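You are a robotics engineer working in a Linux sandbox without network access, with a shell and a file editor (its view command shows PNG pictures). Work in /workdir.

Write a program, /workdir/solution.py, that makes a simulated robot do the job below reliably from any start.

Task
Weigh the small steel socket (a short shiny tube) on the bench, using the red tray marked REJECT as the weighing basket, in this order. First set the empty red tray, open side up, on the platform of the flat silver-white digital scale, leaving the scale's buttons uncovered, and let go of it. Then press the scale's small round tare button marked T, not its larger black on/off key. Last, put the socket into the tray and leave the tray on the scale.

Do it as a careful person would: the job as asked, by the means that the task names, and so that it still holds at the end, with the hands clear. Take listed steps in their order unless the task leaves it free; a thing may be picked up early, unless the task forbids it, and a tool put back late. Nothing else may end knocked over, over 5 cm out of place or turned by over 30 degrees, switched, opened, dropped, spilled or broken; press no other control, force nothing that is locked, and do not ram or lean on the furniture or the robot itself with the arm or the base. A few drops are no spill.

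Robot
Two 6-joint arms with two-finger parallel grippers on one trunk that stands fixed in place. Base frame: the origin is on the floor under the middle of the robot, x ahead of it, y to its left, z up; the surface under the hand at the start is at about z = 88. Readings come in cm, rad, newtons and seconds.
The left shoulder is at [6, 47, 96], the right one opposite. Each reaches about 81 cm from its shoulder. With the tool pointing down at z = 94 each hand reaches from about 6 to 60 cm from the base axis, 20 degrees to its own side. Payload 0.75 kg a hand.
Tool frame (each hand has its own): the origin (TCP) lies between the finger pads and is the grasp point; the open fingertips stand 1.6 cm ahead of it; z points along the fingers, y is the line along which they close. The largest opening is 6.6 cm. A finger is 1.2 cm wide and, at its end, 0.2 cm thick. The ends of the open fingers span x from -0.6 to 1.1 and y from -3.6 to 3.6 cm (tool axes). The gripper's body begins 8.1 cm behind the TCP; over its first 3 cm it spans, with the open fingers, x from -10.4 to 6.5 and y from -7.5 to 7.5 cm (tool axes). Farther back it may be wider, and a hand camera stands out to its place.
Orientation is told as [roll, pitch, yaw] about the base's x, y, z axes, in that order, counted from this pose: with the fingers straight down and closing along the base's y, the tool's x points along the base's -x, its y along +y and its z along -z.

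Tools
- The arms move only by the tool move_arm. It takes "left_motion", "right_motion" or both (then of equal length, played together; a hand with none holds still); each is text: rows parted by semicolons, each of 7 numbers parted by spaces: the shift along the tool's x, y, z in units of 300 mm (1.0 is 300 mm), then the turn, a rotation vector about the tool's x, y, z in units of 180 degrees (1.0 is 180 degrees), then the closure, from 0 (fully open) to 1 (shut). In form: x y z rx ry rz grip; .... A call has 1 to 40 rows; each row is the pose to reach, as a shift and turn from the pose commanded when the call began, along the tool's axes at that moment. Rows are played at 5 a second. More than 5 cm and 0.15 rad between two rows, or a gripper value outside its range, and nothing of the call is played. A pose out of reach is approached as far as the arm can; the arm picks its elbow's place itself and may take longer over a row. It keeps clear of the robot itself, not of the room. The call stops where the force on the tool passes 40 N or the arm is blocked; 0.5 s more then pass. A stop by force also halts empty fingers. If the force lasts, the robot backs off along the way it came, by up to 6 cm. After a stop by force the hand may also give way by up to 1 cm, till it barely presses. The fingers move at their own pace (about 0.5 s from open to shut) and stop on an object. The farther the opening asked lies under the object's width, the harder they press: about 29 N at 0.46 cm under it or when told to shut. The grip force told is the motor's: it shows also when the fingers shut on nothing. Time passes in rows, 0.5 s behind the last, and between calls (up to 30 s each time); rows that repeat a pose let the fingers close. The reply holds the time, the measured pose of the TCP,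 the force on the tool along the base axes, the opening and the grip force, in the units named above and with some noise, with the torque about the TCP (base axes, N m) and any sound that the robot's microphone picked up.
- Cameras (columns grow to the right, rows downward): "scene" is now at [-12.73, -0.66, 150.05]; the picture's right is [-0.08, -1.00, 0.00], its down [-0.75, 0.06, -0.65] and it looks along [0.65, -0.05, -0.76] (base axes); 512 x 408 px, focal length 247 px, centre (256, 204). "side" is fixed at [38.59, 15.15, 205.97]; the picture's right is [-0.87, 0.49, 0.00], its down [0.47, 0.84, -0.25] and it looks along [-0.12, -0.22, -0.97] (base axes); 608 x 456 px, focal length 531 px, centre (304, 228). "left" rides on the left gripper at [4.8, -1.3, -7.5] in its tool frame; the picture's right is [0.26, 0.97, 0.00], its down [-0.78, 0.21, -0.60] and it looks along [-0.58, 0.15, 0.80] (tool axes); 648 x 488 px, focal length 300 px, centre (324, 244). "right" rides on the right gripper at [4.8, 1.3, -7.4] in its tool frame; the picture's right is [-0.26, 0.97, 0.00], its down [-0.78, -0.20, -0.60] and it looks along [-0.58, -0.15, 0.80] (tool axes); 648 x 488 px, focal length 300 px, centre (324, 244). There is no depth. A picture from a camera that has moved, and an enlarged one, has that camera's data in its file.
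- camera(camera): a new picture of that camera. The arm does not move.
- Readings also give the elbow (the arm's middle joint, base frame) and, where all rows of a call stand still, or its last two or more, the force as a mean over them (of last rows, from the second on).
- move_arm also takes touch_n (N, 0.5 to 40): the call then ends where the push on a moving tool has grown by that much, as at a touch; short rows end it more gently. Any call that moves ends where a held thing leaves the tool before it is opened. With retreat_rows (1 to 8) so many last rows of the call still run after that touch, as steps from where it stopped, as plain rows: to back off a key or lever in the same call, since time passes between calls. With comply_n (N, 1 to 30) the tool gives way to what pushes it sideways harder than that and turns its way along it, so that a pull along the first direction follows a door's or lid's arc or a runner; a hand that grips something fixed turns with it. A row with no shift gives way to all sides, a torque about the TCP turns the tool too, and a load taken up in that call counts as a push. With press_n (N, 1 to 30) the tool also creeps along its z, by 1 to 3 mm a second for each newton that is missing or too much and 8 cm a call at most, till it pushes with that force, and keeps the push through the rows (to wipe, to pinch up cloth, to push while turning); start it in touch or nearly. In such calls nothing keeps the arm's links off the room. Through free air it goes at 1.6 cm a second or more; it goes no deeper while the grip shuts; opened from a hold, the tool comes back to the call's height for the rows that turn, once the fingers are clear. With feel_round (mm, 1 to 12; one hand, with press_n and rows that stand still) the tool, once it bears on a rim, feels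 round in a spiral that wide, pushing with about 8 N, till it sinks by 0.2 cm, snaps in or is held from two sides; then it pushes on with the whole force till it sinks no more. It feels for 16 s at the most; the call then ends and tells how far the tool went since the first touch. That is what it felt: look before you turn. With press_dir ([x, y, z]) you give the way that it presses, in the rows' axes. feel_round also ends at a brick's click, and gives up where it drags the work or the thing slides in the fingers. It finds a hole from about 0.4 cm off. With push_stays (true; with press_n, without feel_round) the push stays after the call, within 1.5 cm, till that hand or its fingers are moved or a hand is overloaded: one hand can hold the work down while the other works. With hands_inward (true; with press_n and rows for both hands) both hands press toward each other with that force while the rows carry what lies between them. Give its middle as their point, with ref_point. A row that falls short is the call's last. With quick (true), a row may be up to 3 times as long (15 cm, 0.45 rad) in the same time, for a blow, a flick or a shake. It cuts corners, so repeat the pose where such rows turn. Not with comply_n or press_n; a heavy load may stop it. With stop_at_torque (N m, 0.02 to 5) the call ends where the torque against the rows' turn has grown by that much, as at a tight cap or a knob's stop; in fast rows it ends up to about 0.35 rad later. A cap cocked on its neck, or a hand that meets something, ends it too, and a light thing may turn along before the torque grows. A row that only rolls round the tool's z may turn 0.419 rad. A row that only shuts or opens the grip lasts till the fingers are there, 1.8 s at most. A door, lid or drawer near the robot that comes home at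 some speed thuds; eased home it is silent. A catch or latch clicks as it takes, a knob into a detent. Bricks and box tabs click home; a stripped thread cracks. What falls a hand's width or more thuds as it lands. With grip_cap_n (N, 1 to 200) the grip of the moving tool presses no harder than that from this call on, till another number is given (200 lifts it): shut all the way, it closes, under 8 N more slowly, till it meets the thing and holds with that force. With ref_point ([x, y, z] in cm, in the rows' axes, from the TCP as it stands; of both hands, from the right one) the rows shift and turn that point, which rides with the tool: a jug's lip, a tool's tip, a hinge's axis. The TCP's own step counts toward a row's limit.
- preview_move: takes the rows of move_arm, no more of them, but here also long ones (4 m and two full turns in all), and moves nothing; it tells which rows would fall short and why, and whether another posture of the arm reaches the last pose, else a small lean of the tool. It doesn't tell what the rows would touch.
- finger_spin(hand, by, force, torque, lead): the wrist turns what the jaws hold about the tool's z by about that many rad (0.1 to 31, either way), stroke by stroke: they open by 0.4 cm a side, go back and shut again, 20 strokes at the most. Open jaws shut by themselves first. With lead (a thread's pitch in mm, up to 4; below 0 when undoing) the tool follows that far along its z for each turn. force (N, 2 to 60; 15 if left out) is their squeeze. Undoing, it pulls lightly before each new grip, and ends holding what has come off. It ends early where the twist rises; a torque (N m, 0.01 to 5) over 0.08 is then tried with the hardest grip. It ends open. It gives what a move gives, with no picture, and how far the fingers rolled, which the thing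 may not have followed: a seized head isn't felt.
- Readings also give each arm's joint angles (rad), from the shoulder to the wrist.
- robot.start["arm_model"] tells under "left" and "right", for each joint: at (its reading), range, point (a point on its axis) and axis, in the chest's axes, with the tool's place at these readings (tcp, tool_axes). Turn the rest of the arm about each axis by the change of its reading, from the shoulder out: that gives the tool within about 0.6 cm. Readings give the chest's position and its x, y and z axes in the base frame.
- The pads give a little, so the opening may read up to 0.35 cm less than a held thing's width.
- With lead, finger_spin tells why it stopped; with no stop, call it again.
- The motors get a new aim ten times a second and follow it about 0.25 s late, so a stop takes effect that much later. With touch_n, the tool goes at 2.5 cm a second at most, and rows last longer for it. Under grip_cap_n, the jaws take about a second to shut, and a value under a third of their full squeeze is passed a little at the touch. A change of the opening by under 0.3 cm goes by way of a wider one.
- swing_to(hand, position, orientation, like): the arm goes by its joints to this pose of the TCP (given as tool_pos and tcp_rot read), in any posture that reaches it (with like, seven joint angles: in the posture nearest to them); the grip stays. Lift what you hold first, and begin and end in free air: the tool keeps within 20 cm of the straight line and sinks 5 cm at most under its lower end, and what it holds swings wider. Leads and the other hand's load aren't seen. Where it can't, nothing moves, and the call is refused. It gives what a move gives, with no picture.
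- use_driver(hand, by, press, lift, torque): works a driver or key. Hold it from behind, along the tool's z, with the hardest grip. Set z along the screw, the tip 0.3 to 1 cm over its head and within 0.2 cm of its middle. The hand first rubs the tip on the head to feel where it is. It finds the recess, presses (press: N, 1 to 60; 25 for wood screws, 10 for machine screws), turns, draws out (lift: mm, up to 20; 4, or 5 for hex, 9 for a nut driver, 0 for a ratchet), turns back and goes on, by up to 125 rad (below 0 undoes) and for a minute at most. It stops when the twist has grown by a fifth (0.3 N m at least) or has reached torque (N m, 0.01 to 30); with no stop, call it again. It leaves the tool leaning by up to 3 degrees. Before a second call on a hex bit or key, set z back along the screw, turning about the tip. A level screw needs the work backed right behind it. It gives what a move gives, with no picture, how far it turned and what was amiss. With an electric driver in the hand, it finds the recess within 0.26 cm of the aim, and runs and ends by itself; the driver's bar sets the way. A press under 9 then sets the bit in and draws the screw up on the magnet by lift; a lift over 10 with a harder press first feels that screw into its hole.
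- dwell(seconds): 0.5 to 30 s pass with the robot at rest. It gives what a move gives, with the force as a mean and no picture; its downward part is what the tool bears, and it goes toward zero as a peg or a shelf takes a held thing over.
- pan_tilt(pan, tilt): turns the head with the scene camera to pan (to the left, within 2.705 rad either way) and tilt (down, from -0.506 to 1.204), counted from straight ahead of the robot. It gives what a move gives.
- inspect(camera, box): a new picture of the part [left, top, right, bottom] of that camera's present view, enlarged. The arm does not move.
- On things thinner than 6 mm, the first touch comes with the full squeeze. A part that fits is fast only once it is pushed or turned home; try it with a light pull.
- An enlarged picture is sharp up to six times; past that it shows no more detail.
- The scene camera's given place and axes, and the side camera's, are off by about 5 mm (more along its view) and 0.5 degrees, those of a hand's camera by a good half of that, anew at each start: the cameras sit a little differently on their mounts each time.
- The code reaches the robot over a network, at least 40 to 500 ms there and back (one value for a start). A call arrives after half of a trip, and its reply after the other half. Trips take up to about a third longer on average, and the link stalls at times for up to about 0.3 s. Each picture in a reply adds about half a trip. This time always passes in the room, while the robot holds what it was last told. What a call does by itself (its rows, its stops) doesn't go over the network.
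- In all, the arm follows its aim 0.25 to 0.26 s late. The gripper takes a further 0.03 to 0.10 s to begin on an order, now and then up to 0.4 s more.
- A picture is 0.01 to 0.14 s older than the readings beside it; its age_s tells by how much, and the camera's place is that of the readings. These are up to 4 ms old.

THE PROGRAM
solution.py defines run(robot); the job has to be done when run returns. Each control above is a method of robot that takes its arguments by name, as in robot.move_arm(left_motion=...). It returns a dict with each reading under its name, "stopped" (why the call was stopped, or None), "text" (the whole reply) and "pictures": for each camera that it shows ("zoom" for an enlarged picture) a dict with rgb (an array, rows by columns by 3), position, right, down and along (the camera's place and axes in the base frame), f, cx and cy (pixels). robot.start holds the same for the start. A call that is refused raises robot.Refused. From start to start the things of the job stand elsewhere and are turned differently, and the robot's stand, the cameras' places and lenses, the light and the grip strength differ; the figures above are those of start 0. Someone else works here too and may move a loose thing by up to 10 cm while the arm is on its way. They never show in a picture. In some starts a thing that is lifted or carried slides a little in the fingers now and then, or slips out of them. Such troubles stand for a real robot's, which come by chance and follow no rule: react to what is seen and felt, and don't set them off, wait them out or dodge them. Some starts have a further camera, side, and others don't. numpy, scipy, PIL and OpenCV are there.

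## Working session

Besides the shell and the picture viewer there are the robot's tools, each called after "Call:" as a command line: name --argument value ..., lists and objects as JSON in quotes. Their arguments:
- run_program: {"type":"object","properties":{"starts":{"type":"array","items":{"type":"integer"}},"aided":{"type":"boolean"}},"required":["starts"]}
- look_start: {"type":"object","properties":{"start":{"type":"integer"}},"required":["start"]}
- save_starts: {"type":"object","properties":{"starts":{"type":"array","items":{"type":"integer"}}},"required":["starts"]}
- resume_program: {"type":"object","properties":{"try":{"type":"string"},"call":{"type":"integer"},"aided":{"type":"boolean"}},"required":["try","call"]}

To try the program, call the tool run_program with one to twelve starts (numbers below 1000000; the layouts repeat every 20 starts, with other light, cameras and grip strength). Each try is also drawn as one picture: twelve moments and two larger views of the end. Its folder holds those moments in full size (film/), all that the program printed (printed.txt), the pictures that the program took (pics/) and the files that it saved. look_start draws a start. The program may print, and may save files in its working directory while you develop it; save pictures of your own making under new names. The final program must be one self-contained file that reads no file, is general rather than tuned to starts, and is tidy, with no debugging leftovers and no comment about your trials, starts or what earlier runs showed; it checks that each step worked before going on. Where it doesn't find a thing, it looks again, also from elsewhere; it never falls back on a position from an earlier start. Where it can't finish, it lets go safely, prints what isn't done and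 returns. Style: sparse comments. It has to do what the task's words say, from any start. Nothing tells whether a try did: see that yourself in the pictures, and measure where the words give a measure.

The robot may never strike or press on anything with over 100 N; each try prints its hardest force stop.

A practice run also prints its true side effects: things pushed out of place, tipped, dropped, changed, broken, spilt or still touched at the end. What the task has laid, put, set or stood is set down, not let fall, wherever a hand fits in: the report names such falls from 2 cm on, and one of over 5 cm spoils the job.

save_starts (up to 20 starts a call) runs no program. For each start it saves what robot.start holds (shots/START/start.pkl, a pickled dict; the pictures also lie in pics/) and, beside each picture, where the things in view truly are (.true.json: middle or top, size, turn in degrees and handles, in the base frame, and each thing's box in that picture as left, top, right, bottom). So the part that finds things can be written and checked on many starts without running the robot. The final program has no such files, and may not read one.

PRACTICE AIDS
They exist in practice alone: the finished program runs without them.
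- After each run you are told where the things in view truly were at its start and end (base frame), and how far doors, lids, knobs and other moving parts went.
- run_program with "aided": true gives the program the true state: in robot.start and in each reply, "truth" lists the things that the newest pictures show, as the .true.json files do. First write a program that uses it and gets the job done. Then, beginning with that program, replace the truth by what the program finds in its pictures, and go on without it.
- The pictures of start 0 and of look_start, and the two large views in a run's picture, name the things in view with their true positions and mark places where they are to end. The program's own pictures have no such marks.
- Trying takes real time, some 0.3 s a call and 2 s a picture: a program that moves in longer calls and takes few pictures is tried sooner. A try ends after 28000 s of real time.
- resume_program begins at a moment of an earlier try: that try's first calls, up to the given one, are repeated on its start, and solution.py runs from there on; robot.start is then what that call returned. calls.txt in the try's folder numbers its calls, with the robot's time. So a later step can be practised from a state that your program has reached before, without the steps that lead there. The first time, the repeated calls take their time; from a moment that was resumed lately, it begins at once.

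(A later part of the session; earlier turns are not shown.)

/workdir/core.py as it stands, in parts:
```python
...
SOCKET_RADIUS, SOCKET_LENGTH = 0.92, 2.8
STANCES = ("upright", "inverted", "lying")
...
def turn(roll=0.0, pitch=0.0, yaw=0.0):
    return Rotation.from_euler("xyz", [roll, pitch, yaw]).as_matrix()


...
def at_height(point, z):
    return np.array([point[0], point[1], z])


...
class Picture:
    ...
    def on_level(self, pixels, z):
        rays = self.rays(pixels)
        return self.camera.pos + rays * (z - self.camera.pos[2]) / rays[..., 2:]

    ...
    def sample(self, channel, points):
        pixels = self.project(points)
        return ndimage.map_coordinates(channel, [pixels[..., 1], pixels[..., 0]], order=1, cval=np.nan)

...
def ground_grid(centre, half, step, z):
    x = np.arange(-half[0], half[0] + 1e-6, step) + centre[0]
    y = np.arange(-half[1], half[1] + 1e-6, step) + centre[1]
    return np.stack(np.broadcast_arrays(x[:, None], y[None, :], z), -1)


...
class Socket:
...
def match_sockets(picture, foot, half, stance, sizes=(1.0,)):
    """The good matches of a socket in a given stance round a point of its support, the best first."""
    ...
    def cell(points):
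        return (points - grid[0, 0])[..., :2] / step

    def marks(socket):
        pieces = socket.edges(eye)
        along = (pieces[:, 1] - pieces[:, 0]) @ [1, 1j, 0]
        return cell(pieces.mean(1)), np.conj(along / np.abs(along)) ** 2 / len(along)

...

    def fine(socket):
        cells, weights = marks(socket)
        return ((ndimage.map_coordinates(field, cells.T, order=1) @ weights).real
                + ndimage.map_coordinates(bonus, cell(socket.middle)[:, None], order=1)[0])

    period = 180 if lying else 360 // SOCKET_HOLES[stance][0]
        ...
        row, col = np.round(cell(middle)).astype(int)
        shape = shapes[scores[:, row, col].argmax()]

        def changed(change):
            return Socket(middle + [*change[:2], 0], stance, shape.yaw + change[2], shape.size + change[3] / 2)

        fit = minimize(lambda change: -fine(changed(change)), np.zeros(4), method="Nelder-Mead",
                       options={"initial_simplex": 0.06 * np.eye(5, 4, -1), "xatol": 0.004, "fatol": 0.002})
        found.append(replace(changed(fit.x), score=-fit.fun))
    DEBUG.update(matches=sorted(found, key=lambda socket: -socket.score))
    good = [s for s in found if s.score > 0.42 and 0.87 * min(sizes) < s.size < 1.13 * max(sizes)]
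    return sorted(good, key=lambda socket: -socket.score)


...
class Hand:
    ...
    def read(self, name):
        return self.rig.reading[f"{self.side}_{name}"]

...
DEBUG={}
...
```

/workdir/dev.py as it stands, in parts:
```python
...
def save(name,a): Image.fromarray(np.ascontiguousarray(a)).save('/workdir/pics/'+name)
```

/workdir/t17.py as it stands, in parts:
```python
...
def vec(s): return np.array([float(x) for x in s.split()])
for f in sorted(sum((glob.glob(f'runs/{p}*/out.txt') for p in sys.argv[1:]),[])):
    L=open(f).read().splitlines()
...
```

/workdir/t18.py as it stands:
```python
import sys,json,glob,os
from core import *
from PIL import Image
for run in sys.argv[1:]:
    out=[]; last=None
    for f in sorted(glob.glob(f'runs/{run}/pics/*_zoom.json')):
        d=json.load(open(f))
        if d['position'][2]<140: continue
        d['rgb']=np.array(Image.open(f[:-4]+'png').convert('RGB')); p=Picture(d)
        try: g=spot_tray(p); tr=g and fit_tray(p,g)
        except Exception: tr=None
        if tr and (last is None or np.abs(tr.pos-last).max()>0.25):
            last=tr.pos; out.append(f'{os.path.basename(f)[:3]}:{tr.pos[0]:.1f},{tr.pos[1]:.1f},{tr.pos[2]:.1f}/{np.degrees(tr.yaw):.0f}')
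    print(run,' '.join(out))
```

```bash
cd /workdir && ls runs/021_start77 runs/021_start77/film && OMP_NUM_THREADS=1 python3 t18.py $(cd runs; ls -d 021_*) && for k in 76 77 78 79 80 81 82 83 84 85 86 87; do echo "$k: $(wc -l < runs/021_start$k/calls.txt) $(grep -ci 'left the tool\|slip\|thud' runs/021_start$k/calls.txt)"; done; head -30 runs/021_start77/calls.txt | cut -c1-200
```

```text
runs/021_start77:
calls.txt
film
film.png
pics
printed.txt
solution.py

runs/021_start77/film:
00_0s.png
01_13s.png
02_20s.png
03_37s.png
04_56s.png
05_65s.png
06_87s.png
07_93s.png
08_110s.png
09_124s.png
10_150s.png
11_160s.png
021_start76 011:33.3,19.6,93.1/9 030:32.2,19.8,96.0/9 032:32.1,19.7,97.4/9 035:34.6,8.0,97.0/0 037:36.7,-9.7,95.5/0 041:36.3,-9.6,95.0/-0
021_start77 011:37.9,25.6,92.0/-1 031:36.9,25.4,94.3/1 033:37.0,25.5,96.3/1 036:40.3,12.6,96.5/0 039:42.5,-4.9,96.0/1 042:42.3,-5.0,95.5/0 045:42.0,-4.6,94.6/-0 047:41.8,-4.3,94.6/-2 049:41.8,-4.5,94.2/-2
021_start78 011:39.6,27.8,93.2/-3 028:39.7,19.1,93.2/-2 043:39.6,18.5,93.3/-2 046:38.1,18.4,94.4/-2 048:38.3,18.6,96.7/-1 051:40.8,12.6,98.2/-0 054:42.9,-5.0,96.9/1 057:42.7,-4.9,95.9/0 060:42.6,-4.9,95.1/0
021_start79 011:37.4,22.7,93.0/-3 028:37.3,21.9,93.0/-3 030:35.8,22.3,94.7/-4 032:35.9,22.5,97.1/-3 035:39.7,6.8,97.8/-1 038:42.4,-10.2,96.5/2 041:41.7,-10.4,95.8/0 043:41.7,-10.0,95.3/-1 046:41.9,-9.6,94.9/-0
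021_start80 011:35.8,20.8,91.9/3 028:35.8,20.4,91.9/3 031:34.5,20.2,93.9/3 033:34.5,20.2,96.1/3 036:35.5,2.0,96.5/0 039:37.3,-15.4,95.2/1 042:37.0,-15.4,94.5/0 045:36.8,-15.4,94.0/-0
021_start81 011:38.9,22.2,92.1/9 030:37.5,21.8,95.0/9 033:37.6,21.9,96.3/9 035:40.2,12.2,96.7/-0 038:42.1,-5.3,95.4/-1 041:42.1,-5.4,95.1/-0 044:42.0,-5.1,94.0/-0
021_start82 011:40.2,14.1,93.7/19 030:39.2,14.4,96.3/20 032:39.2,14.3,98.0/19 035:41.1,2.3,98.7/1 037:43.5,-15.3,97.2/0 041:43.0,-15.0,95.8/0
021_start83 011:39.7,15.4,92.4/-6 030:38.3,15.4,94.9/-6 032:38.5,15.4,96.8/-6 034:40.6,7.6,97.5/-0 037:42.6,-9.9,95.8/1 040:42.2,-9.7,94.6/0 045:42.3,-9.4,94.3/0
021_start84 011:40.3,27.1,92.4/4 028:40.3,26.4,92.4/4 031:38.8,26.4,94.9/3 033:38.8,26.4,96.5/3 036:40.8,12.7,97.2/0 039:43.0,-4.6,95.8/1 042:42.6,-4.7,95.3/0 045:42.4,-4.5,94.1/-1
021_start85 011:38.5,17.2,92.9/-4 027:38.4,16.5,92.9/-4 030:36.7,16.7,94.7/-4 032:36.8,16.8,96.9/-4 035:41.2,8.2,98.0/0 037:43.5,-9.4,96.2/2 041:42.9,-9.4,95.4/1 043:43.0,-9.2,94.9/-0 045:43.2,-8.8,94.5/0
021_start86 011:44.7,24.0,92.8/17 028:44.7,24.3,92.8/17 031:43.4,24.4,96.1/17 033:43.3,24.3,97.2/17 036:45.2,12.0,97.6/0 039:47.1,-5.1,96.1/-1 045:47.1,-5.1,95.1/0
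021_start87 011:32.8,22.7,93.1/14 028:32.9,22.3,93.0/14 030:32.2,22.6,95.3/16 033:32.3,22.5,97.7/16 035:33.9,7.0,97.1/0 038:36.2,-10.4,96.8/0 044:36.0,-10.2,95.2/0
76: 104 0
77: 127 0
78: 114 0
79: 101 0
80: 118 0
81: 116 0
82: 99 0
83: 103 0
84: 101 0
85: 103 0
86: 103 0
87: 101 0
1 3.5 s move_arm
2 4.5 s swing_to
3 8.4 s move_arm
4 9.4 s swing_to
5 10.8 s pan_tilt
6 11.1 s camera
7 11.5 s camera
8 12.0 s camera
9 12.5 s camera
10 13.0 s inspect
11 13.5 s camera
12 13.9 s inspect
13 14.5 s camera
14 14.9 s inspect
15 17.8 s move_arm
16 18.9 s move_arm
17 19.3 s inspect
18 19.8 s camera
19 21.2 s move_arm
20 21.5 s inspect
21 22.0 s camera
22 25.0 s move_arm
23 25.3 s inspect
24 27.5 s move_arm
25 27.8 s inspect
26 30.8 s move_arm
27 31.1 s inspect
28 32.9 s move_arm
29 33.2 s inspect
30 37.4 s move_arm
```

```bash
cd /workdir && for k in 76 77 80 81; do echo "$k: $(awk '{printf "%s ", substr($4,1,1)}' runs/021_start$k/calls.txt | tr -d ' ')"; done; for k in 77 80 81; do ls runs/021_start$k/pics/*.png | sed 's/.*\///; s/.png//' | tail -42 | tr '\n' ' '; echo; done; python3 - <<'E'
from PIL import Image, ImageDraw
import glob
ims=[]
for k in range(76,88):
    im=Image.open(sorted(glob.glob(f'runs/021_start{k}/film/*.png'))[-1]).convert('RGB'); 
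    f=sorted(glob.glob(f'runs/021_start{k}/pics/*_scene.png'))[-1]
    im=Image.open(f).convert('RGB').crop((126,90,386,290)).resize((455,350),Image.LANCZOS); ImageDraw.Draw(im).text((4,4),str(k),fill=(255,255,0)); ims.append(im)
W=Image.new('RGB',(455*4,350*3))
for i,im in enumerate(ims): W.paste(im,(i%4*455,i//4*350))
W.save('pics/m.png')
E
```

```text
76: msmspccccicicimmicmicmimimimimimiimimimmmscicimmcimcimcimmmmmsciciiiiimmcimcimcimcimmmmimmmmmmmmmmscicii
77: msmspccccicicimmicmicmimimimimimiimimimimimmmscicimmcimcimcimmmmmsciciiiiiiimmcimcimmsciciiiimmcimcimcimcimmmmimmmmmmmmmmscicii
80: msmspccccicicimmicmicmimimimimimiimimimmmscicimmcimcimcimmmmmsciciiiiiimmcimcimmsciciiiiimmcimcimcimcimmmmimmmmmscicii
81: msmspccccicicimmicmicmimimimimimiimimimmmscicimmcimcimcimmmmmsciciiiiimmcimcimmsciciiiimmcimcimcimcimmmmimmmmmscicii
059_zoom 063_right 064_zoom 066_right 067_zoom 069_right 070_zoom 080_scene 081_zoom 082_scene 083_zoom 084_zoom 085_zoom 086_zoom 087_zoom 089_zoom 090_zoom 094_right 095_zoom 097_right 098_zoom 103_scene 104_zoom 105_scene 106_zoom 107_zoom 108_zoom 109_zoom 113_right 114_zoom 116_right 117_zoom 119_right 121_zoom 123_right 124_zoom 130_zoom 144_scene 145_zoom 146_scene 147_zoom 148_zoom 
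054_zoom 057_right 059_zoom 061_right 062_zoom 064_right 065_zoom 074_scene 075_zoom 076_scene 077_zoom 078_zoom 079_zoom 080_zoom 081_zoom 083_zoom 086_right 087_zoom 090_right 091_zoom 096_scene 097_zoom 098_scene 099_zoom 100_zoom 101_zoom 102_zoom 103_zoom 107_right 108_zoom 110_right 111_zoom 114_right 115_zoom 117_right 118_zoom 125_zoom 133_scene 134_zoom 135_scene 136_zoom 137_zoom 
051_zoom 052_scene 053_zoom 057_right 058_zoom 060_right 061_zoom 063_right 064_zoom 073_scene 074_zoom 075_scene 076_zoom 077_zoom 078_zoom 079_zoom 080_zoom 084_right 085_zoom 088_right 089_zoom 094_scene 095_zoom 096_scene 097_zoom 098_zoom 099_zoom 100_zoom 104_right 105_zoom 107_right 108_zoom 111_right 112_zoom 114_right 115_zoom 121_zoom 130_scene 131_zoom 132_scene 133_zoom 134_zoom 
```

View /workdir/pics/m.png

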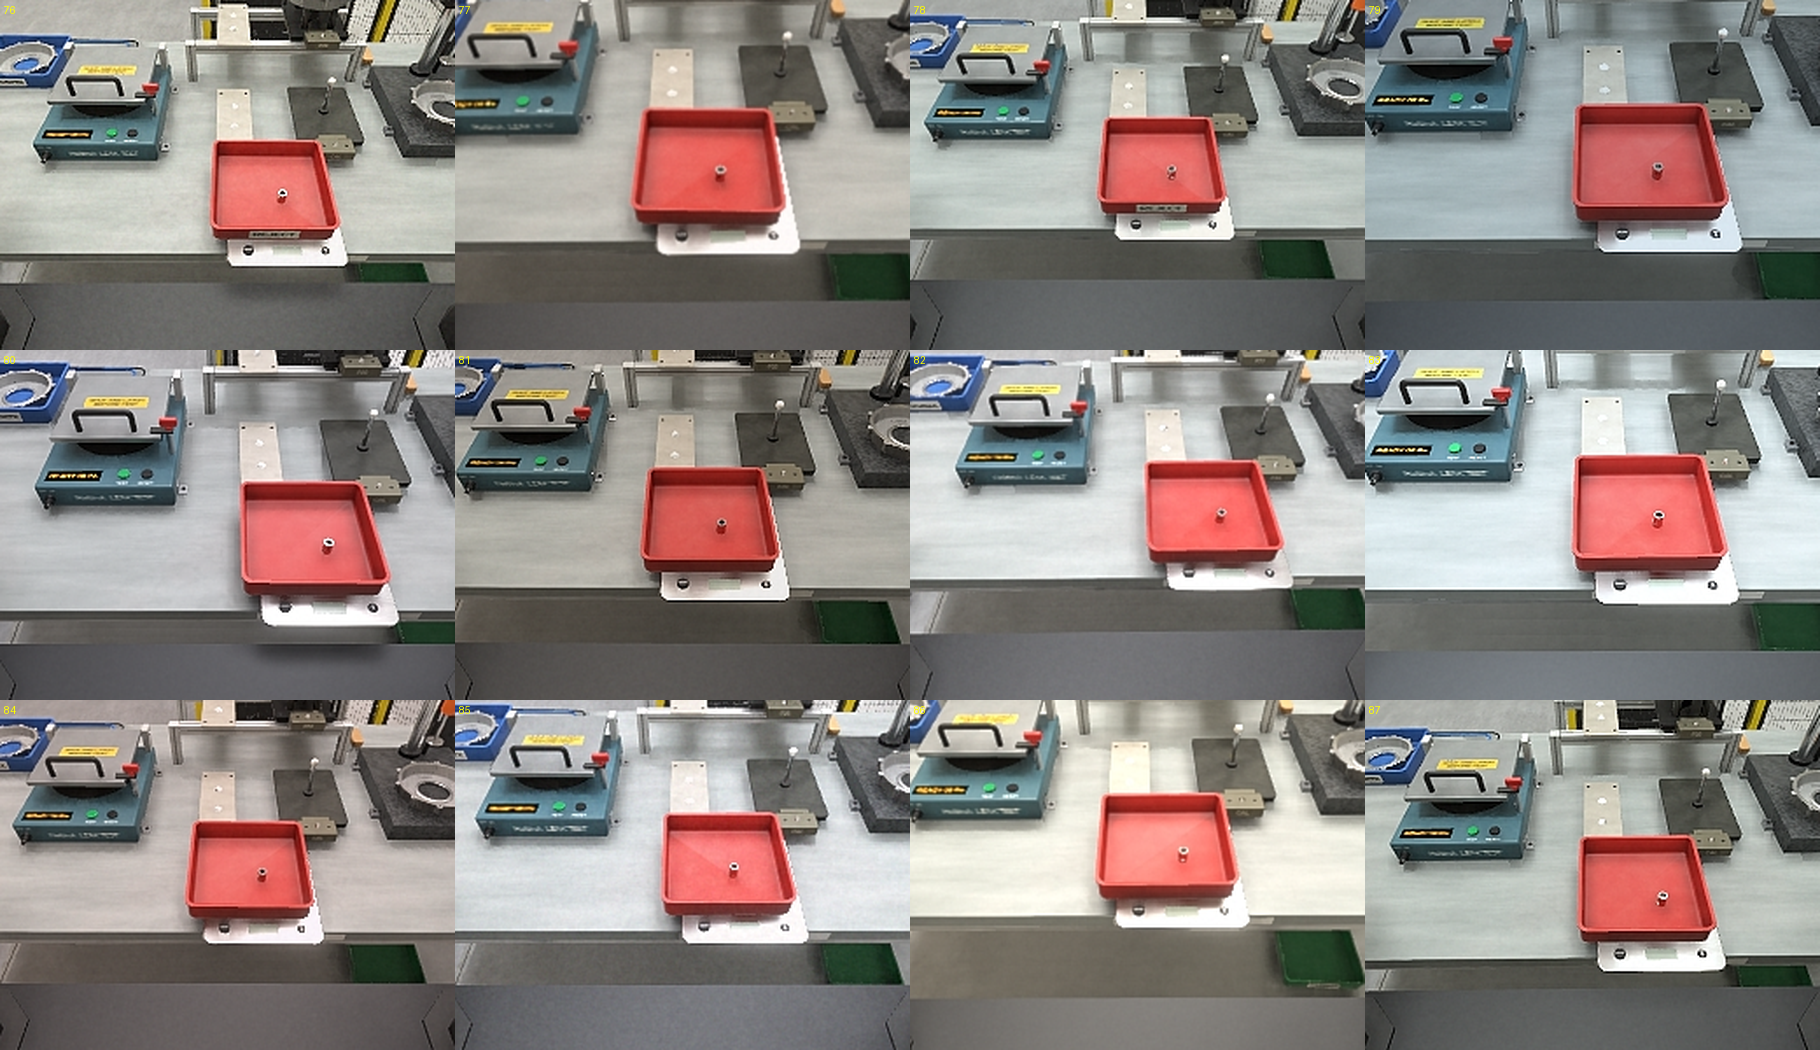

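```bash
cd /workdir && python3 - <<'E'
from PIL import Image, ImageDraw
rows={77:['094_right','097_right','113_right'],80:['086_right','090_right','107_right'],81:['084_right','088_right','104_right']}
W=Image.new('RGB',(486*3,366*3))
for r,(k,ts) in enumerate(rows.items()):
    for c,t in enumerate(ts):
        im=Image.open(f'runs/021_start{k}/pics/{t}.png').convert('RGB').resize((486,366)); ImageDraw.Draw(im).text((4,4),f'{k} {t}',fill=(255,0,0)); W.paste(im,(c*486,r*366))
W.save('pics/m.png')
E
```

```text
(no output)
```

View /workdir/pics/m.png

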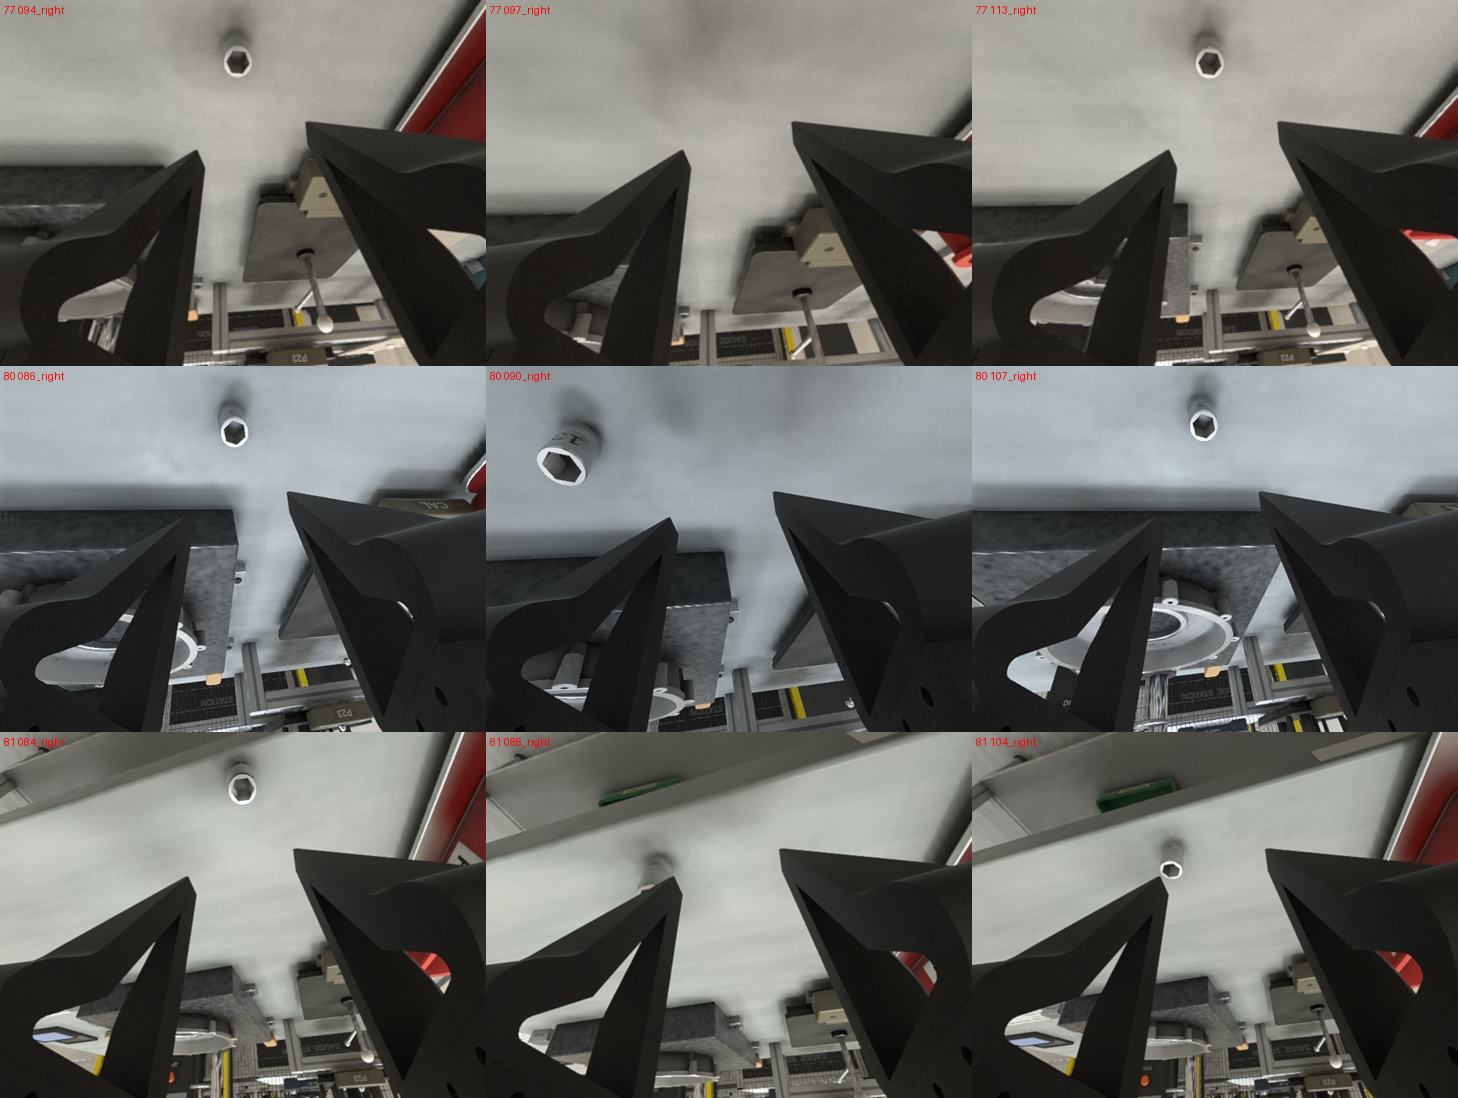

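```bash
cd /workdir && cat > t23.py <<'E'
import json
from core import *
from PIL import Image, ImageDraw
def load(run,t):
    d=json.load(open(f'runs/{run}/pics/{t}.json')); d['rgb']=np.array(Image.open(f'runs/{run}/pics/{t}.png').convert('RGB')); return Picture(d)
ts=['080_zoom','098_zoom','099_zoom','100_zoom','104_right','105_zoom']
W=Image.new('RGB',(512*3,408*2))
for i,t in enumerate(ts):
    p=load('021_start81',t)
    c=p.on_level([p.gray.shape[1]/2,p.gray.shape[0]/2],88.0)
    ms=[(s.middle.round(1),round(s.score,2),st,round(s.size,2)) for st in STANCES for s in match_sockets(p,c,8,st)] if 'zoom' in t else []
    print(t,p.camera.pos.round(1),c.round(1),ms[:5])
    im=Image.fromarray(p.rgb.astype(np.uint8)).resize((512,408)); ImageDraw.Draw(im).text((4,4),t,fill=(255,0,0)); W.paste(im,(i%3*512,i//3*408))
W.save('pics/m.png')
for t in ('084_right','088_right','104_right','107_right','111_right','114_right'): print(t,load('021_start81',t).camera.pos.round(1))
E
python3 t23.py
```

```text
080_zoom [-12.9   0.  149.7] [ 29.6 -34.9  88. ] [(array([ 28.3, -32.7,  90.8]), np.float64(0.61), 'upright', np.float64(0.97)), (array([ 28.4, -32.8,  88.9]), np.float64(0.63), 'lying', np.float64(0.95)), (array([ 21.5, -36.1,  88.9]), np.float64(0.45), 'lying', np.float64(1.0)), (array([ 27.1, -32.9,  88.9]), np.float64(0.44), 'lying', np.float64(1.09)), (array([ 27. , -32.3,  88.9]), np.float64(0.43), 'lying', np.float64(1.01))]
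098_zoom [-12.9   0.  149.7] [42.4 -5.5 88. ] []
099_zoom [-12.9   0.  149.7] [ 25.6 -31.9  88. ] [(array([ 30. , -37.5,  90.8]), np.float64(0.61), 'upright', np.float64(0.97)), (array([ 30.1, -37.6,  88.9]), np.float64(0.6), 'lying', np.float64(1.01)), (array([ 25.2, -25. ,  88.9]), np.float64(0.51), 'lying', np.float64(0.97)), (array([ 21.4, -36.5,  88.9]), np.float64(0.49), 'lying', np.float64(1.01)), (array([ 31. , -38.3,  88.9]), np.float64(0.48), 'lying', np.float64(0.98))]
100_zoom [-12.9   0.  149.7] [ 25.2 -33.9  88. ] [(array([ 30. , -37.5,  90.8]), np.float64(0.6), 'upright', np.float64(0.97)), (array([ 30.1, -37.6,  88.9]), np.float64(0.6), 'lying', np.float64(1.0)), (array([ 21.5, -36.5,  88.9]), np.float64(0.53), 'lying', np.float64(0.97)), (array([ 25.2, -40.7,  88.9]), np.float64(0.49), 'lying', np.float64(0.95))]
104_right [ 19.8 -32.  105.4] [ 38.6 -35.8  88. ] []
105_zoom [ 19.8 -32.  105.4] [ 28.5 -36.2  88. ] [(array([ 29.5, -37.2,  90.8]), np.float64(0.84), 'upright', np.float64(0.95)), (array([ 29.4, -37.2,  90.8]), np.float64(0.44), 'inverted', np.float64(0.96)), (array([ 29.6, -37.3,  88.9]), np.float64(0.69), 'lying', np.float64(1.0)), (array([ 24.7, -38.9,  88.9]), np.float64(0.49), 'lying', np.float64(1.03)), (array([ 28.5, -36.8,  88.9]), np.float64(0.46), 'lying', np.float64(0.99))]
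084_right [ 22.7 -31.9 105.9]
088_right [ 22.2 -31.3 100.4]
104_right [ 19.8 -32.  105.4]
107_right [ 24.  -36.1 100.3]
111_right [ 24.4 -36.   98.8]
114_right [ 24.2 -36.1  96.4]
```

View /workdir/pics/m.png

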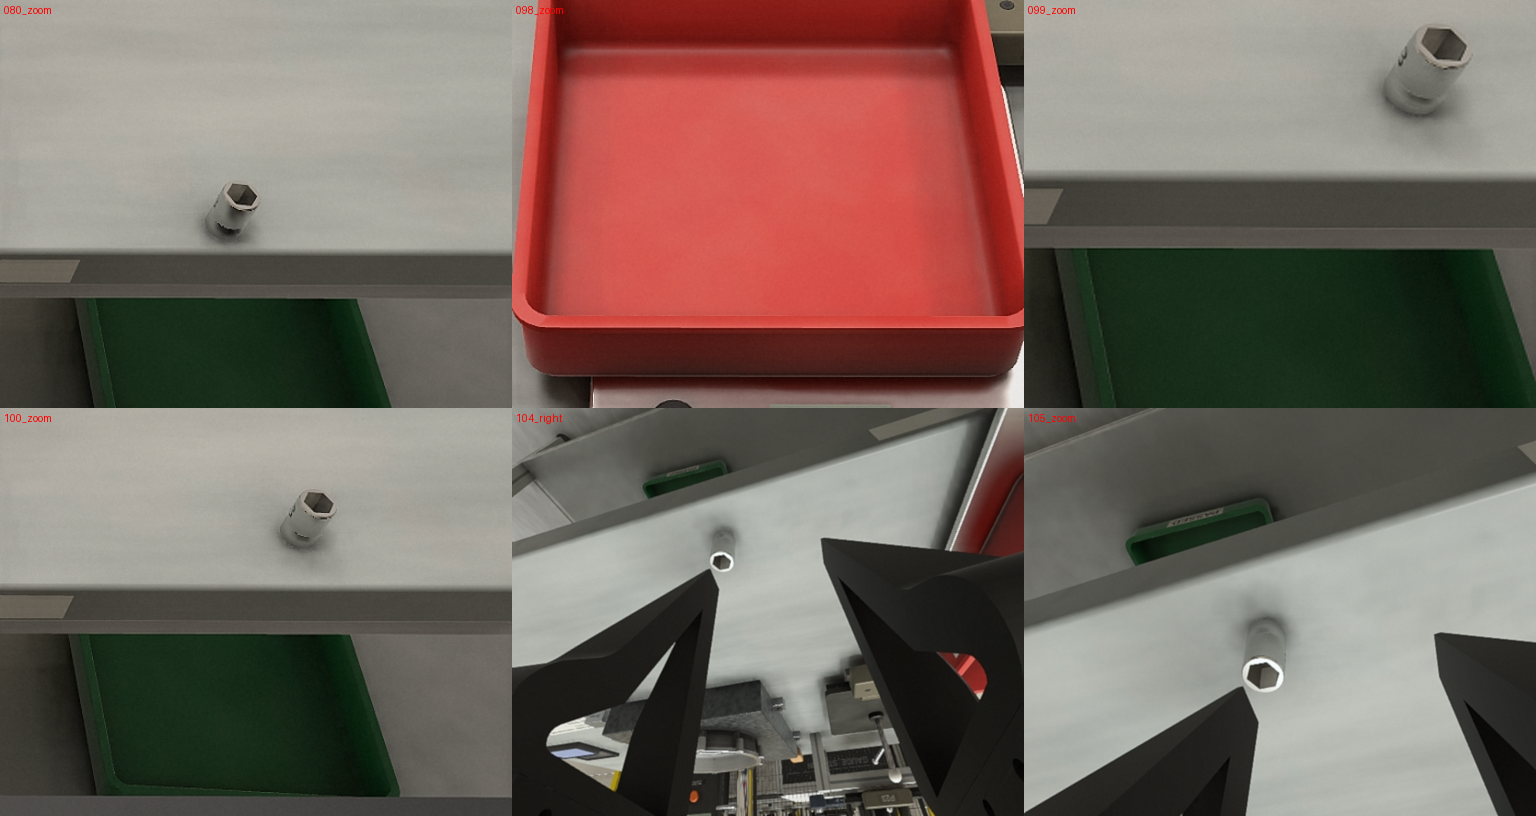

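```bash
cd /workdir && grep -H "lying" runs/*/out.txt | grep -E "moved|sight|on bench" | grep -v "NO SIGHT" | grep -v "on bench.*False" | sed 's/runs\///; s/\/out.txt//; s/Socket(middle=array//g; s/np.float64//g; s/stance=//g' | cut -c1-150 | awk '{k=$1; c[k]++; if (c[k]<=14) print}' | head -120; ls runs | sed 's/_.*//' | uniq -c | tr '\n' ' '; cat x_drop.py
```

```text
      1 002       1 003       3 004       3 005       2 006       8 007       4 008       8 009       1 010       1 011       8 012       6 013       8 014       6 015       3 016      12 017      12 018       6 019      12 020      12 021 
import zlib as _z
class _Faulty:
    """Practice only: opens the fingers part of the way through the first carry of the socket."""
    def __init__(s,rec):
        s._r=rec; s.start=rec.start; s.Refused=rec.Refused; s.count=0
        s.rng=np.random.default_rng(_z.crc32(rec.start['pictures']['scene']['rgb'].tobytes()))
    def __getattr__(s,name): return getattr(s._r,name)
    def move_arm(s,**kw):
        if any(f.name=='carry_socket' for f in _tb.extract_stack()):
            s.count+=1
            if s.count==2:
                key=[k for k in kw if k.endswith('motion')][0]
                rows=[r.split() for r in kw[key].split(';')]
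                k=int(s.rng.uniform(*_SPAN)*len(rows)); note('FORCED DROP at row',k,len(rows))
                tilt=s.rng.normal(size=2); tilt*=_TILT/np.linalg.norm(tilt); kw['quick']=True
                for i,r in enumerate(rows):
                    for j in (0,1): r[3+j]=f'{float(r[3+j])+tilt[j]/np.pi*min(1,(i+1)/max(k,2)):.5f}'
                for r in rows[k:k+2]: r[-1]='0.55'
                rows=rows[:k+2]+[rows[min(k+1,len(rows)-1)][:6]+['1']]*3
                kw[key]='; '.join(' '.join(r) for r in rows)
                r=dict(s._r.move_arm(**kw)); r['stopped']=r['stopped'] or 'stopped in row 0: forced'; return r
        return s._r.move_arm(**kw)
_SPAN=(0.25,0.85); _TILT=0.45
_run0=_run
def _run(rec): _run0(_Faulty(rec))
```

```bash
cd /workdir && ls runs/*/out.txt | wc -l; grep -H "moved\|sight\|changed" runs/01[3-6]*/out.txt | head -20 | cut -c1-200; cat brief.py | head -40; cat devwrap.txt
```

```text
76
runs/013_start0/out.txt:124s #61 right to [ 21.68 -24.09  90.29] lag [0.29 0.1  1.79] F (-2.70 -4.70 -3.50) open 0.00 stopped in row 6 (right hand): the force on the tool changed by as much as was ask
runs/013_start0/out.txt:141s #72 sight <u [ 42.05 -52.59  90.8 ] y14 z0.972 s0.78> <u [ 42.21 -52.59  90.36] y14 z1.000 s0.78>
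runs/013_start0/out.txt:157s #84 sight <u [ 48.97 -49.4   90.8 ] y12 z1.010 s0.64> <u [ 48.94 -49.34  90.95] y12 z1.000 s0.64>
runs/013_start0/out.txt:159s #86 sight <u [ 48.79 -48.93  90.95] y12 z1.006 s0.54> <u [ 48.77 -48.9   91.01] y12 z1.000 s0.54>
runs/013_start0/out.txt:161s #88 sight <u [ 48.68 -48.7   91.01] y14 z1.003 s0.67> <u [ 48.67 -48.68  91.04] y14 z1.000 s0.67>
runs/013_start0/out.txt:164s #90 sight <u [ 48.63 -48.46  91.04] y12 z0.998 s0.65> <u [ 48.63 -48.47  91.03] y12 z1.000 s0.65>
runs/013_start0/out.txt:184s #99 sight <u [ 47.98 -47.6   90.8 ] y12 z0.998 s0.68> <u [ 47.99 -47.61  90.77] y12 z1.000 s0.68>
runs/013_start0/out.txt:187s #101 sight <u [ 47.89 -47.22  90.77] y14 z1.005 s0.72> <u [ 47.86 -47.2   90.82] y14 z1.000 s0.72>
runs/013_start0/out.txt:188s #103 sight <u [ 47.8  -47.02  90.82] y18 z1.001 s0.66> <u [ 47.8  -47.02  90.83] y18 z1.000 s0.66>
runs/013_start0/out.txt:191s #105 sight <u [ 47.72 -46.78  90.83] y19 z1.022 s0.55> <u [ 47.59 -46.71  90.97] y19 z1.000 s0.55>
runs/013_start0/out.txt:205s #106 right to [ 34.78 -16.91  91.8 ] lag [-0.04 -0.06  0.58] F (-2.40 -2.00 -2.00) open 1.81 stopped in row 10 (right hand): the force on the tool changed by as much as wa
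runs/013_start12/out.txt:62s #31 right to [ 21.2  -20.49  90.09] lag [0.13 0.19 1.65] F (-1.20 -2.70 2.00) open 0.00 stopped in row 7 (right hand): the force on the tool changed by as much as was aske
runs/013_start12/out.txt:78s #41 sight <u [ 32.26 -44.39  90.8 ] y3 z0.979 s0.83> <u [ 32.38 -44.35  90.47] y3 z1.000 s0.83>
runs/013_start12/out.txt:93s #52 sight <u [ 33.1  -49.45  90.8 ] y2 z0.981 s0.84> <u [ 33.22 -49.42  90.5 ] y2 z1.000 s0.84>
runs/013_start12/out.txt:96s #54 sight <u [ 33.32 -49.53  90.5 ] y1 z1.012 s0.77> <u [ 33.25 -49.55  90.62] y1 z1.000 s0.77>
runs/013_start12/out.txt:97s #56 sight <u [ 33.3  -49.58  90.62] y-0 z1.007 s0.77> <u [ 33.25 -49.59  90.69] y-0 z1.000 s0.77>
runs/013_start12/out.txt:100s #58 sight <u [ 33.31 -49.66  90.69] y0 z1.005 s0.72> <u [ 33.28 -49.67  90.72] y0 z1.000 s0.72>
runs/013_start12/out.txt:119s #67 sight <u [ 32.93 -46.18  90.8 ] y5 z0.980 s0.85> <u [ 33.06 -46.14  90.48] y5 z1.000 s0.85>
runs/013_start12/out.txt:121s #69 sight <u [ 33.18 -46.26  90.48] y4 z1.010 s0.77> <u [ 33.12 -46.27  90.59] y4 z1.000 s0.77>
runs/013_start12/out.txt:123s #71 sight <u [ 33.15 -46.31  90.59] y4 z1.006 s0.75> <u [ 33.11 -46.32  90.65] y4 z1.000 s0.75>
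import sys,re,glob
# brief.py run-prefix : the lines that tell of trouble or margins
for d in sorted(glob.glob(f'runs/{sys.argv[1]}*'),key=lambda d:int(d.split('start')[1])):
    L=open(d+'/out.txt').read().splitlines(); o=[]
    F=max(sum(float(x)**2 for x in m.group(1).split())**.5 for l in L if (m:=re.search(r' F \((.*?)\)',l)))
    for l in L:
        t=l.split(' ',2); b=t[2]
        if b.startswith('placed?'): 
            x=re.sub(r'\s+',' ',b[8:]); 
            if not o or not o[-1].startswith('P') and not o[-1].startswith('T'): o.append('P'+x)
        elif b.startswith(('NO SIGHT','OUT OF','tray None','wall False','tare None','mount None')): o.append(f'!{t[1]} '+b[:60].split('<')[0].strip())
        elif b.startswith('sight'): o.append(re.search(r'<(\w).* s([\d.]+)>',b).expand(r'\1\2'))
        elif b.startswith(('on bench?','in tray?')): o.append(b[:2]+re.search(r'<(\w).* s([\d.]+)>(.*)',b).expand(r':\1\2\3'))
        elif b.startswith('moved'): o.append('MOVED'+b[5:])
        elif b.startswith('FORCED'): o.append(b)
        elif b.startswith('heading'): o.append('h'+b[8:-3])
        elif b.startswith('set down'): o.append('down'+b[11:])
        elif b.startswith('gaps'): o.append(re.sub(r'\s+',' ',b))
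        elif 'stopped in' in b and 'as much as was asked' not in b: o.append(f'!{t[1]} STOP '+b.split('stopped in')[1][:80])
        elif b.endswith('click'): o.append('T')
        elif not b.endswith('None') and ' to [' in b: o.append(f'!{t[1]} heard '+b[-30:])
    print(d[5:],f'Fmax {F:.0f}|',' | '.join(o))

DEBUG={}
import pickle as _pk, traceback as _tb
_OUT=[]; _LOG=[]; _CLOCK=[0]
def note(*a):
    with np.printoptions(precision=2,suppress=True,linewidth=300):
        def f(x):
            if isinstance(x,(float,np.floating)): return f'{x:.2f}'
            if isinstance(x,Socket): return f'<{x.stance[0]} {x.middle} y{np.degrees(x.yaw):.0f} z{x.size:.3f} s{x.score:.2f}>'
            if isinstance(x,(list,tuple)): return '('+' '.join(map(f,x))+')'
            return str(x)
        _OUT.append(f'{_CLOCK[0]:.0f}s #{len(_LOG)-1} '+' '.join(map(f,a)))
class _Rec:
    def __init__(s,robot):
        s._r=robot; s.start=robot.start; s.Refused=robot.Refused; s.known={t['name']:t for t in robot.start.get('truth',[])}; s.last=robot.start
    def __getattr__(s,name):
        def call(**kw):
            r=getattr(s._r,name)(**kw)
            if 'clock' in r: _CLOCK[0]=r['clock']
            if 'left_tool_pos' in r: s.last=r
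            for t in r.get('truth',[]): s.known[t['name']]=t
            for p in r.get('pictures',{}).values():
                _LOG.append((kw.get('camera','')+':'+'>'.join(f.name for f in _tb.extract_stack()[-6:-1]),p,dict(s.known),{k:v for k,v in s.last.items() if k not in('pictures','truth','text')}))
            return r
        return call
_run=run
def run(robot):
    try: _run(_Rec(robot))
    finally:
        open('out.txt','w').write('\n'.join(_OUT)+'\n'); _pk.dump(_LOG,open('log.pkl','wb'))
```

```bash
cd /workdir && for f in runs/*/out.txt; do x=$(grep -E "moved <|sight <l|on bench\? <l.* True" $f | grep -v "NO SIGHT" | sed -E 's/^[0-9]+s #([0-9]+) (moved|sight|on bench\?) <(.) \[ *([-0-9.]+) +([-0-9.]+)[^>]* s([0-9.]+)>.*/\2:\3(\4,\5)\6/' | tr '\n' ' '); [ -n "$x" ] && echo "$(dirname $f | cut -c6-) $x" | cut -c1-600; done
```

```text
009_start26 on bench?:l(49.2,-23.87)0.69 sight:l(48.76,-22.63)0.76 sight:l(48.46,-22.98)0.66 sight:l(48.15,-23.19)0.66 sight:l(47.81,-23.39)0.59 sight:l(48.32,-23.24)0.72 sight:l(48.6,-23.15)0.77 sight:l(48.56,-23.17)0.76 on bench?:l(49.2,-23.87)0.69 sight:l(48.77,-22.64)0.75 sight:l(48.47,-23.03)0.74 sight:l(48.52,-23.11)0.77 sight:l(48.7,-23.12)0.72 sight:l(48.94,-22.99)0.74 sight:l(48.93,-22.99)0.74 sight:l(48.92,-22.97)0.72 
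013_start7 on bench?:l(19.67,-46.54)0.62 sight:l(18.79,-46.68)0.67 sight:l(17.59,-48.77)0.65 sight:l(16.8,-50.57)0.65 sight:l(16.75,-49.31)0.64 on bench?:l(19.65,-50.1)0.64 sight:l(20.2,-44.6)0.51 sight:l(20.,-43.23)0.53 sight:l(19.56,-41.87)0.71 sight:l(20.93,-41.99)0.47 sight:l(20.03,-41.32)0.61 sight:l(19.9,-39.91)0.66 sight:l(19.9,-38.46)0.68 on bench?:l(19.62,-58.55)0.63 sight:l(20.34,-56.66)0.44 sight:l(19.1,-56.16)0.61 sight:l(18.26,-56.1)0.65 sight:l(17.03,-54.28)0.51 sight:l(16.85,-53.02)0.59 sight:l(16.53,-50.85)0.61 sight:l(16.52,-51.35)0.47 on bench?:l(19.62,-58.83)0.64 sight:l(19.
014_start1 moved:i(29.26,-19.18)0.88 moved:l(27.47,-15.75)0.43 moved:u(29.77,-25.94)0.52 
014_start10 moved:u(33.26,-28.67)0.70 moved:u(40.17,-23.06)0.53 sight:l(42.93,-25.42)0.69 sight:l(43.01,-25.11)0.62 sight:l(42.67,-25.37)0.65 sight:l(43.35,-24.53)0.70 sight:l(43.24,-24.63)0.66 
014_start4 moved:u(43.84,-23.96)0.64 
014_start6 moved:l(42.03,-18.71)0.51 sight:l(41.54,-18.33)0.82 sight:l(43.72,-17.88)0.47 moved:l(42.07,-18.72)0.52 sight:l(41.51,-18.34)0.77 sight:l(42.24,-17.89)0.44 on bench?:l(30.19,-41.67)0.51 sight:l(31.01,-44.26)0.50 on bench?:l(30.13,-40.66)0.44 sight:l(30.92,-43.23)0.54 sight:l(30.74,-40.7)0.43 on bench?:l(30.17,-42.08)0.48 sight:l(31.01,-38.53)0.48 on bench?:l(30.04,-45.75)0.47 sight:l(31.06,-48.55)0.51 on bench?:l(30.2,-41.71)0.51 sight:l(31.04,-44.39)0.54 on bench?:l(30.19,-42.09)0.50 
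015_start15 moved:l(44.37,-27.93)0.66 sight:l(41.02,-24.43)0.44 sight:l(40.24,-23.71)0.43 moved:l(44.37,-27.93)0.67 sight:l(41.08,-24.42)0.46 moved:l(44.38,-27.93)0.66 sight:l(45.88,-24.55)0.44 moved:l(44.21,-27.85)0.53 sight:l(43.49,-25.74)0.44 sight:l(43.53,-26.29)0.42 sight:l(43.81,-25.8)0.47 sight:l(43.72,-25.73)0.52 sight:l(43.77,-25.71)0.50 
015_start30 on bench?:l(20.58,-70.78)0.60 sight:l(19.4,-65.57)0.49 sight:l(18.47,-64.22)0.67 sight:l(17.5,-62.22)0.53 sight:l(15.73,-60.85)0.61 sight:l(16.41,-60.12)0.54 sight:l(15.91,-59.11)0.64 sight:l(16.84,-58.07)0.52 on bench?:l(20.52,-66.95)0.62 sight:l(19.18,-63.6)0.62 sight:l(19.68,-66.25)0.51 sight:l(19.65,-68.94)0.56 on bench?:l(20.58,-70.96)0.58 sight:l(19.62,-69.38)0.44 sight:l(17.56,-68.23)0.53 sight:l(19.03,-70.21)0.51 sight:l(18.93,-71.97)0.69 sight:l(19.21,-72.71)0.73 sight:l(19.82,-73.58)0.74 sight:l(20.26,-73.88)0.66 on bench?:l(20.53,-70.45)0.66 sight:l(19.36,-66.2)0.49 sigh
015_start6 moved:l(46.64,-24.97)0.72 sight:l(46.44,-23.45)0.60 sight:l(46.4,-23.67)0.62 sight:l(46.29,-23.84)0.56 sight:l(46.21,-23.96)0.52 sight:l(46.76,-23.8)0.56 
016_start15 moved:u(35.73,-36.73)0.67 moved:l(35.14,-39.75)0.58 sight:l(35.01,-38.6)0.65 sight:l(34.58,-38.89)0.74 sight:l(34.92,-38.78)0.77 sight:l(35.16,-38.54)0.48 
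016_start30 moved:l(35.55,-23.76)0.68 sight:l(35.21,-24.6)0.77 sight:l(35.61,-23.95)0.87 sight:l(35.4,-24.15)0.83 sight:l(35.44,-24.12)0.80 
016_start6 moved:l(44.35,-23.83)0.74 sight:l(43.84,-22.22)0.55 sight:l(44.2,-23.09)0.53 sight:l(44.13,-22.55)0.59 sight:l(44.07,-22.1)0.76 
017_start44 moved:u(46.76,-30.26)0.57 
017_start47 moved:u(42.26,-35.33)0.67 
017_start48 moved:u(42.16,-30.65)0.59 
017_start49 moved:u(38.8,-34.68)0.55 
019_start46 moved:u(40.97,-24.77)0.65 
019_start50 moved:u(40.54,-30.99)0.61 
019_start63 moved:u(47.62,-40.34)0.66 
```

```bash
cd /workdir && python3 - <<'E'
p='src/d2_socket.py'; s=open(p).read()
s=s.replace('''    def fine(socket):
        cells, weights = marks(socket)
        return ((ndimage.map_coordinates(field, cells.T, order=1) @ weights).real
                + ndimage.map_coordinates(bonus, cell(socket.middle)[:, None], order=1)[0])
''','''    def hits(socket):
        cells, weights = marks(socket)
        return (ndimage.map_coordinates(field, cells.T, order=1) * weights).real

    def fine(socket):
        return hits(socket).sum() + ndimage.map_coordinates(bonus, cell(socket.middle)[:, None], order=1)[0]

    def run_on(socket):
        """What the two sides of a lying match owe to straight edges that go on past its ends."""
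        shift = SOCKET_LENGTH * turn(yaw=socket.yaw)[:, 0]
        beyond = np.array([hits(replace(socket, middle=socket.middle + sign * shift)) for sign in (-1, 1)])
        return beyond[:, -28:].reshape(2, 2, -1).sum(-1).max(0, initial=0).sum()
''')
s=s.replace('''        found.append(replace(changed(fit.x), score=-fit.fun))
''','''        found.append(replace(changed(fit.x), score=-fit.fun - (run_on(changed(fit.x)) if lying else 0)))
        DEBUG.setdefault("raw", []).append((found[-1], -fit.fun))
''')
open(p,'w').write(s)
E
python3 build.py dev && cp final_v3.py solution.py && cat > t24.py <<'E'
import sys,json,glob,os,pickle
from core import *
import core
from PIL import Image
from multiprocessing import Pool
def one(f):
    d=json.load(open(f)); d['rgb']=np.array(Image.open(f[:-4]+'png').convert('RGB')); p=Picture(d)
    h,w=p.gray.shape
    c=p.on_level([w/2,h/2],88.9); e=p.on_level([w/2,h-1],88.9); half=np.linalg.norm(e-c)
    if not np.isfinite(half) or half>14 or c[1]>-15: return []
    core.DEBUG.pop('raw',None)
    try: match_sockets(p,at_height(c,88.0),min(max(half-3,2.5),8),'lying',(1.0,) if p.camera.pos[2]>140 else (0.93,1.0,1.07))
    except Exception as x: return []
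    out=[]
    for s,raw in core.DEBUG.get('raw',[]):
        if raw>0.42 and 0.85<s.size<1.2:
            g=ground_grid(s.middle,(4,4),0.08,88.9)[::-1,::-1]
            im=np.nan_to_num(np.stack([p.sample(p.rgb[...,k],g) for k in range(3)],-1)).astype(np.uint8)
            out.append((f,p.camera.pos[2]>140,s.middle,raw,s.score,im))
    return out
if __name__=='__main__':
    fs=[f for r in sys.argv[1:] for f in sorted(glob.glob(f'runs/{r}/pics/*_zoom.json'))]
    with Pool(2) as P: out=[x for r in P.map(one,fs,5) for x in r]
    pickle.dump(out,open('t24.pkl','wb')); print(len(fs),len(out))
E
time OMP_NUM_THREADS=1 OPENBLAS_NUM_THREADS=1 timeout 570 python3 t24.py 009_start26 014_start10 014_start6 015_start6 015_start15 016_start15 016_start30 016_start6 021_start81 021_start80
```

```text
681 639
real	1m29.631s
user	2m53.182s
sys	0m1.497s
```

```bash
cd /workdir && cat > t25.py <<'E'
import pickle,numpy as np,sys
from PIL import Image, ImageDraw
out=pickle.load(open('t24.pkl','rb'))
def sheet(items,name,cols=18):
    rows=(len(items)+cols-1)//cols
    W=Image.new('RGB',(cols*101,rows*101))
    for i,(f,head,m,raw,s,im) in enumerate(items):
        t=Image.fromarray(im); d=ImageDraw.Draw(t); d.rectangle((0,0,70,10),fill=(0,0,0)); d.text((1,0),f'{"H" if head else "h"} {raw:.2f}>{s:.2f}',fill=(255,255,0)); W.paste(t,(i%cols*101,i//cols*101))
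    W.save(name)
keep=sorted([o for o in out if o[4]>0.42],key=lambda o:-o[4]); gone=sorted([o for o in out if o[4]<=0.42],key=lambda o:-o[3])
print(len(keep),len(gone))
sheet(keep[-180:],'pics/m.png'); sheet(gone[:180],'pics/m2.png')
E
python3 t25.py
```

```text
178 461
```

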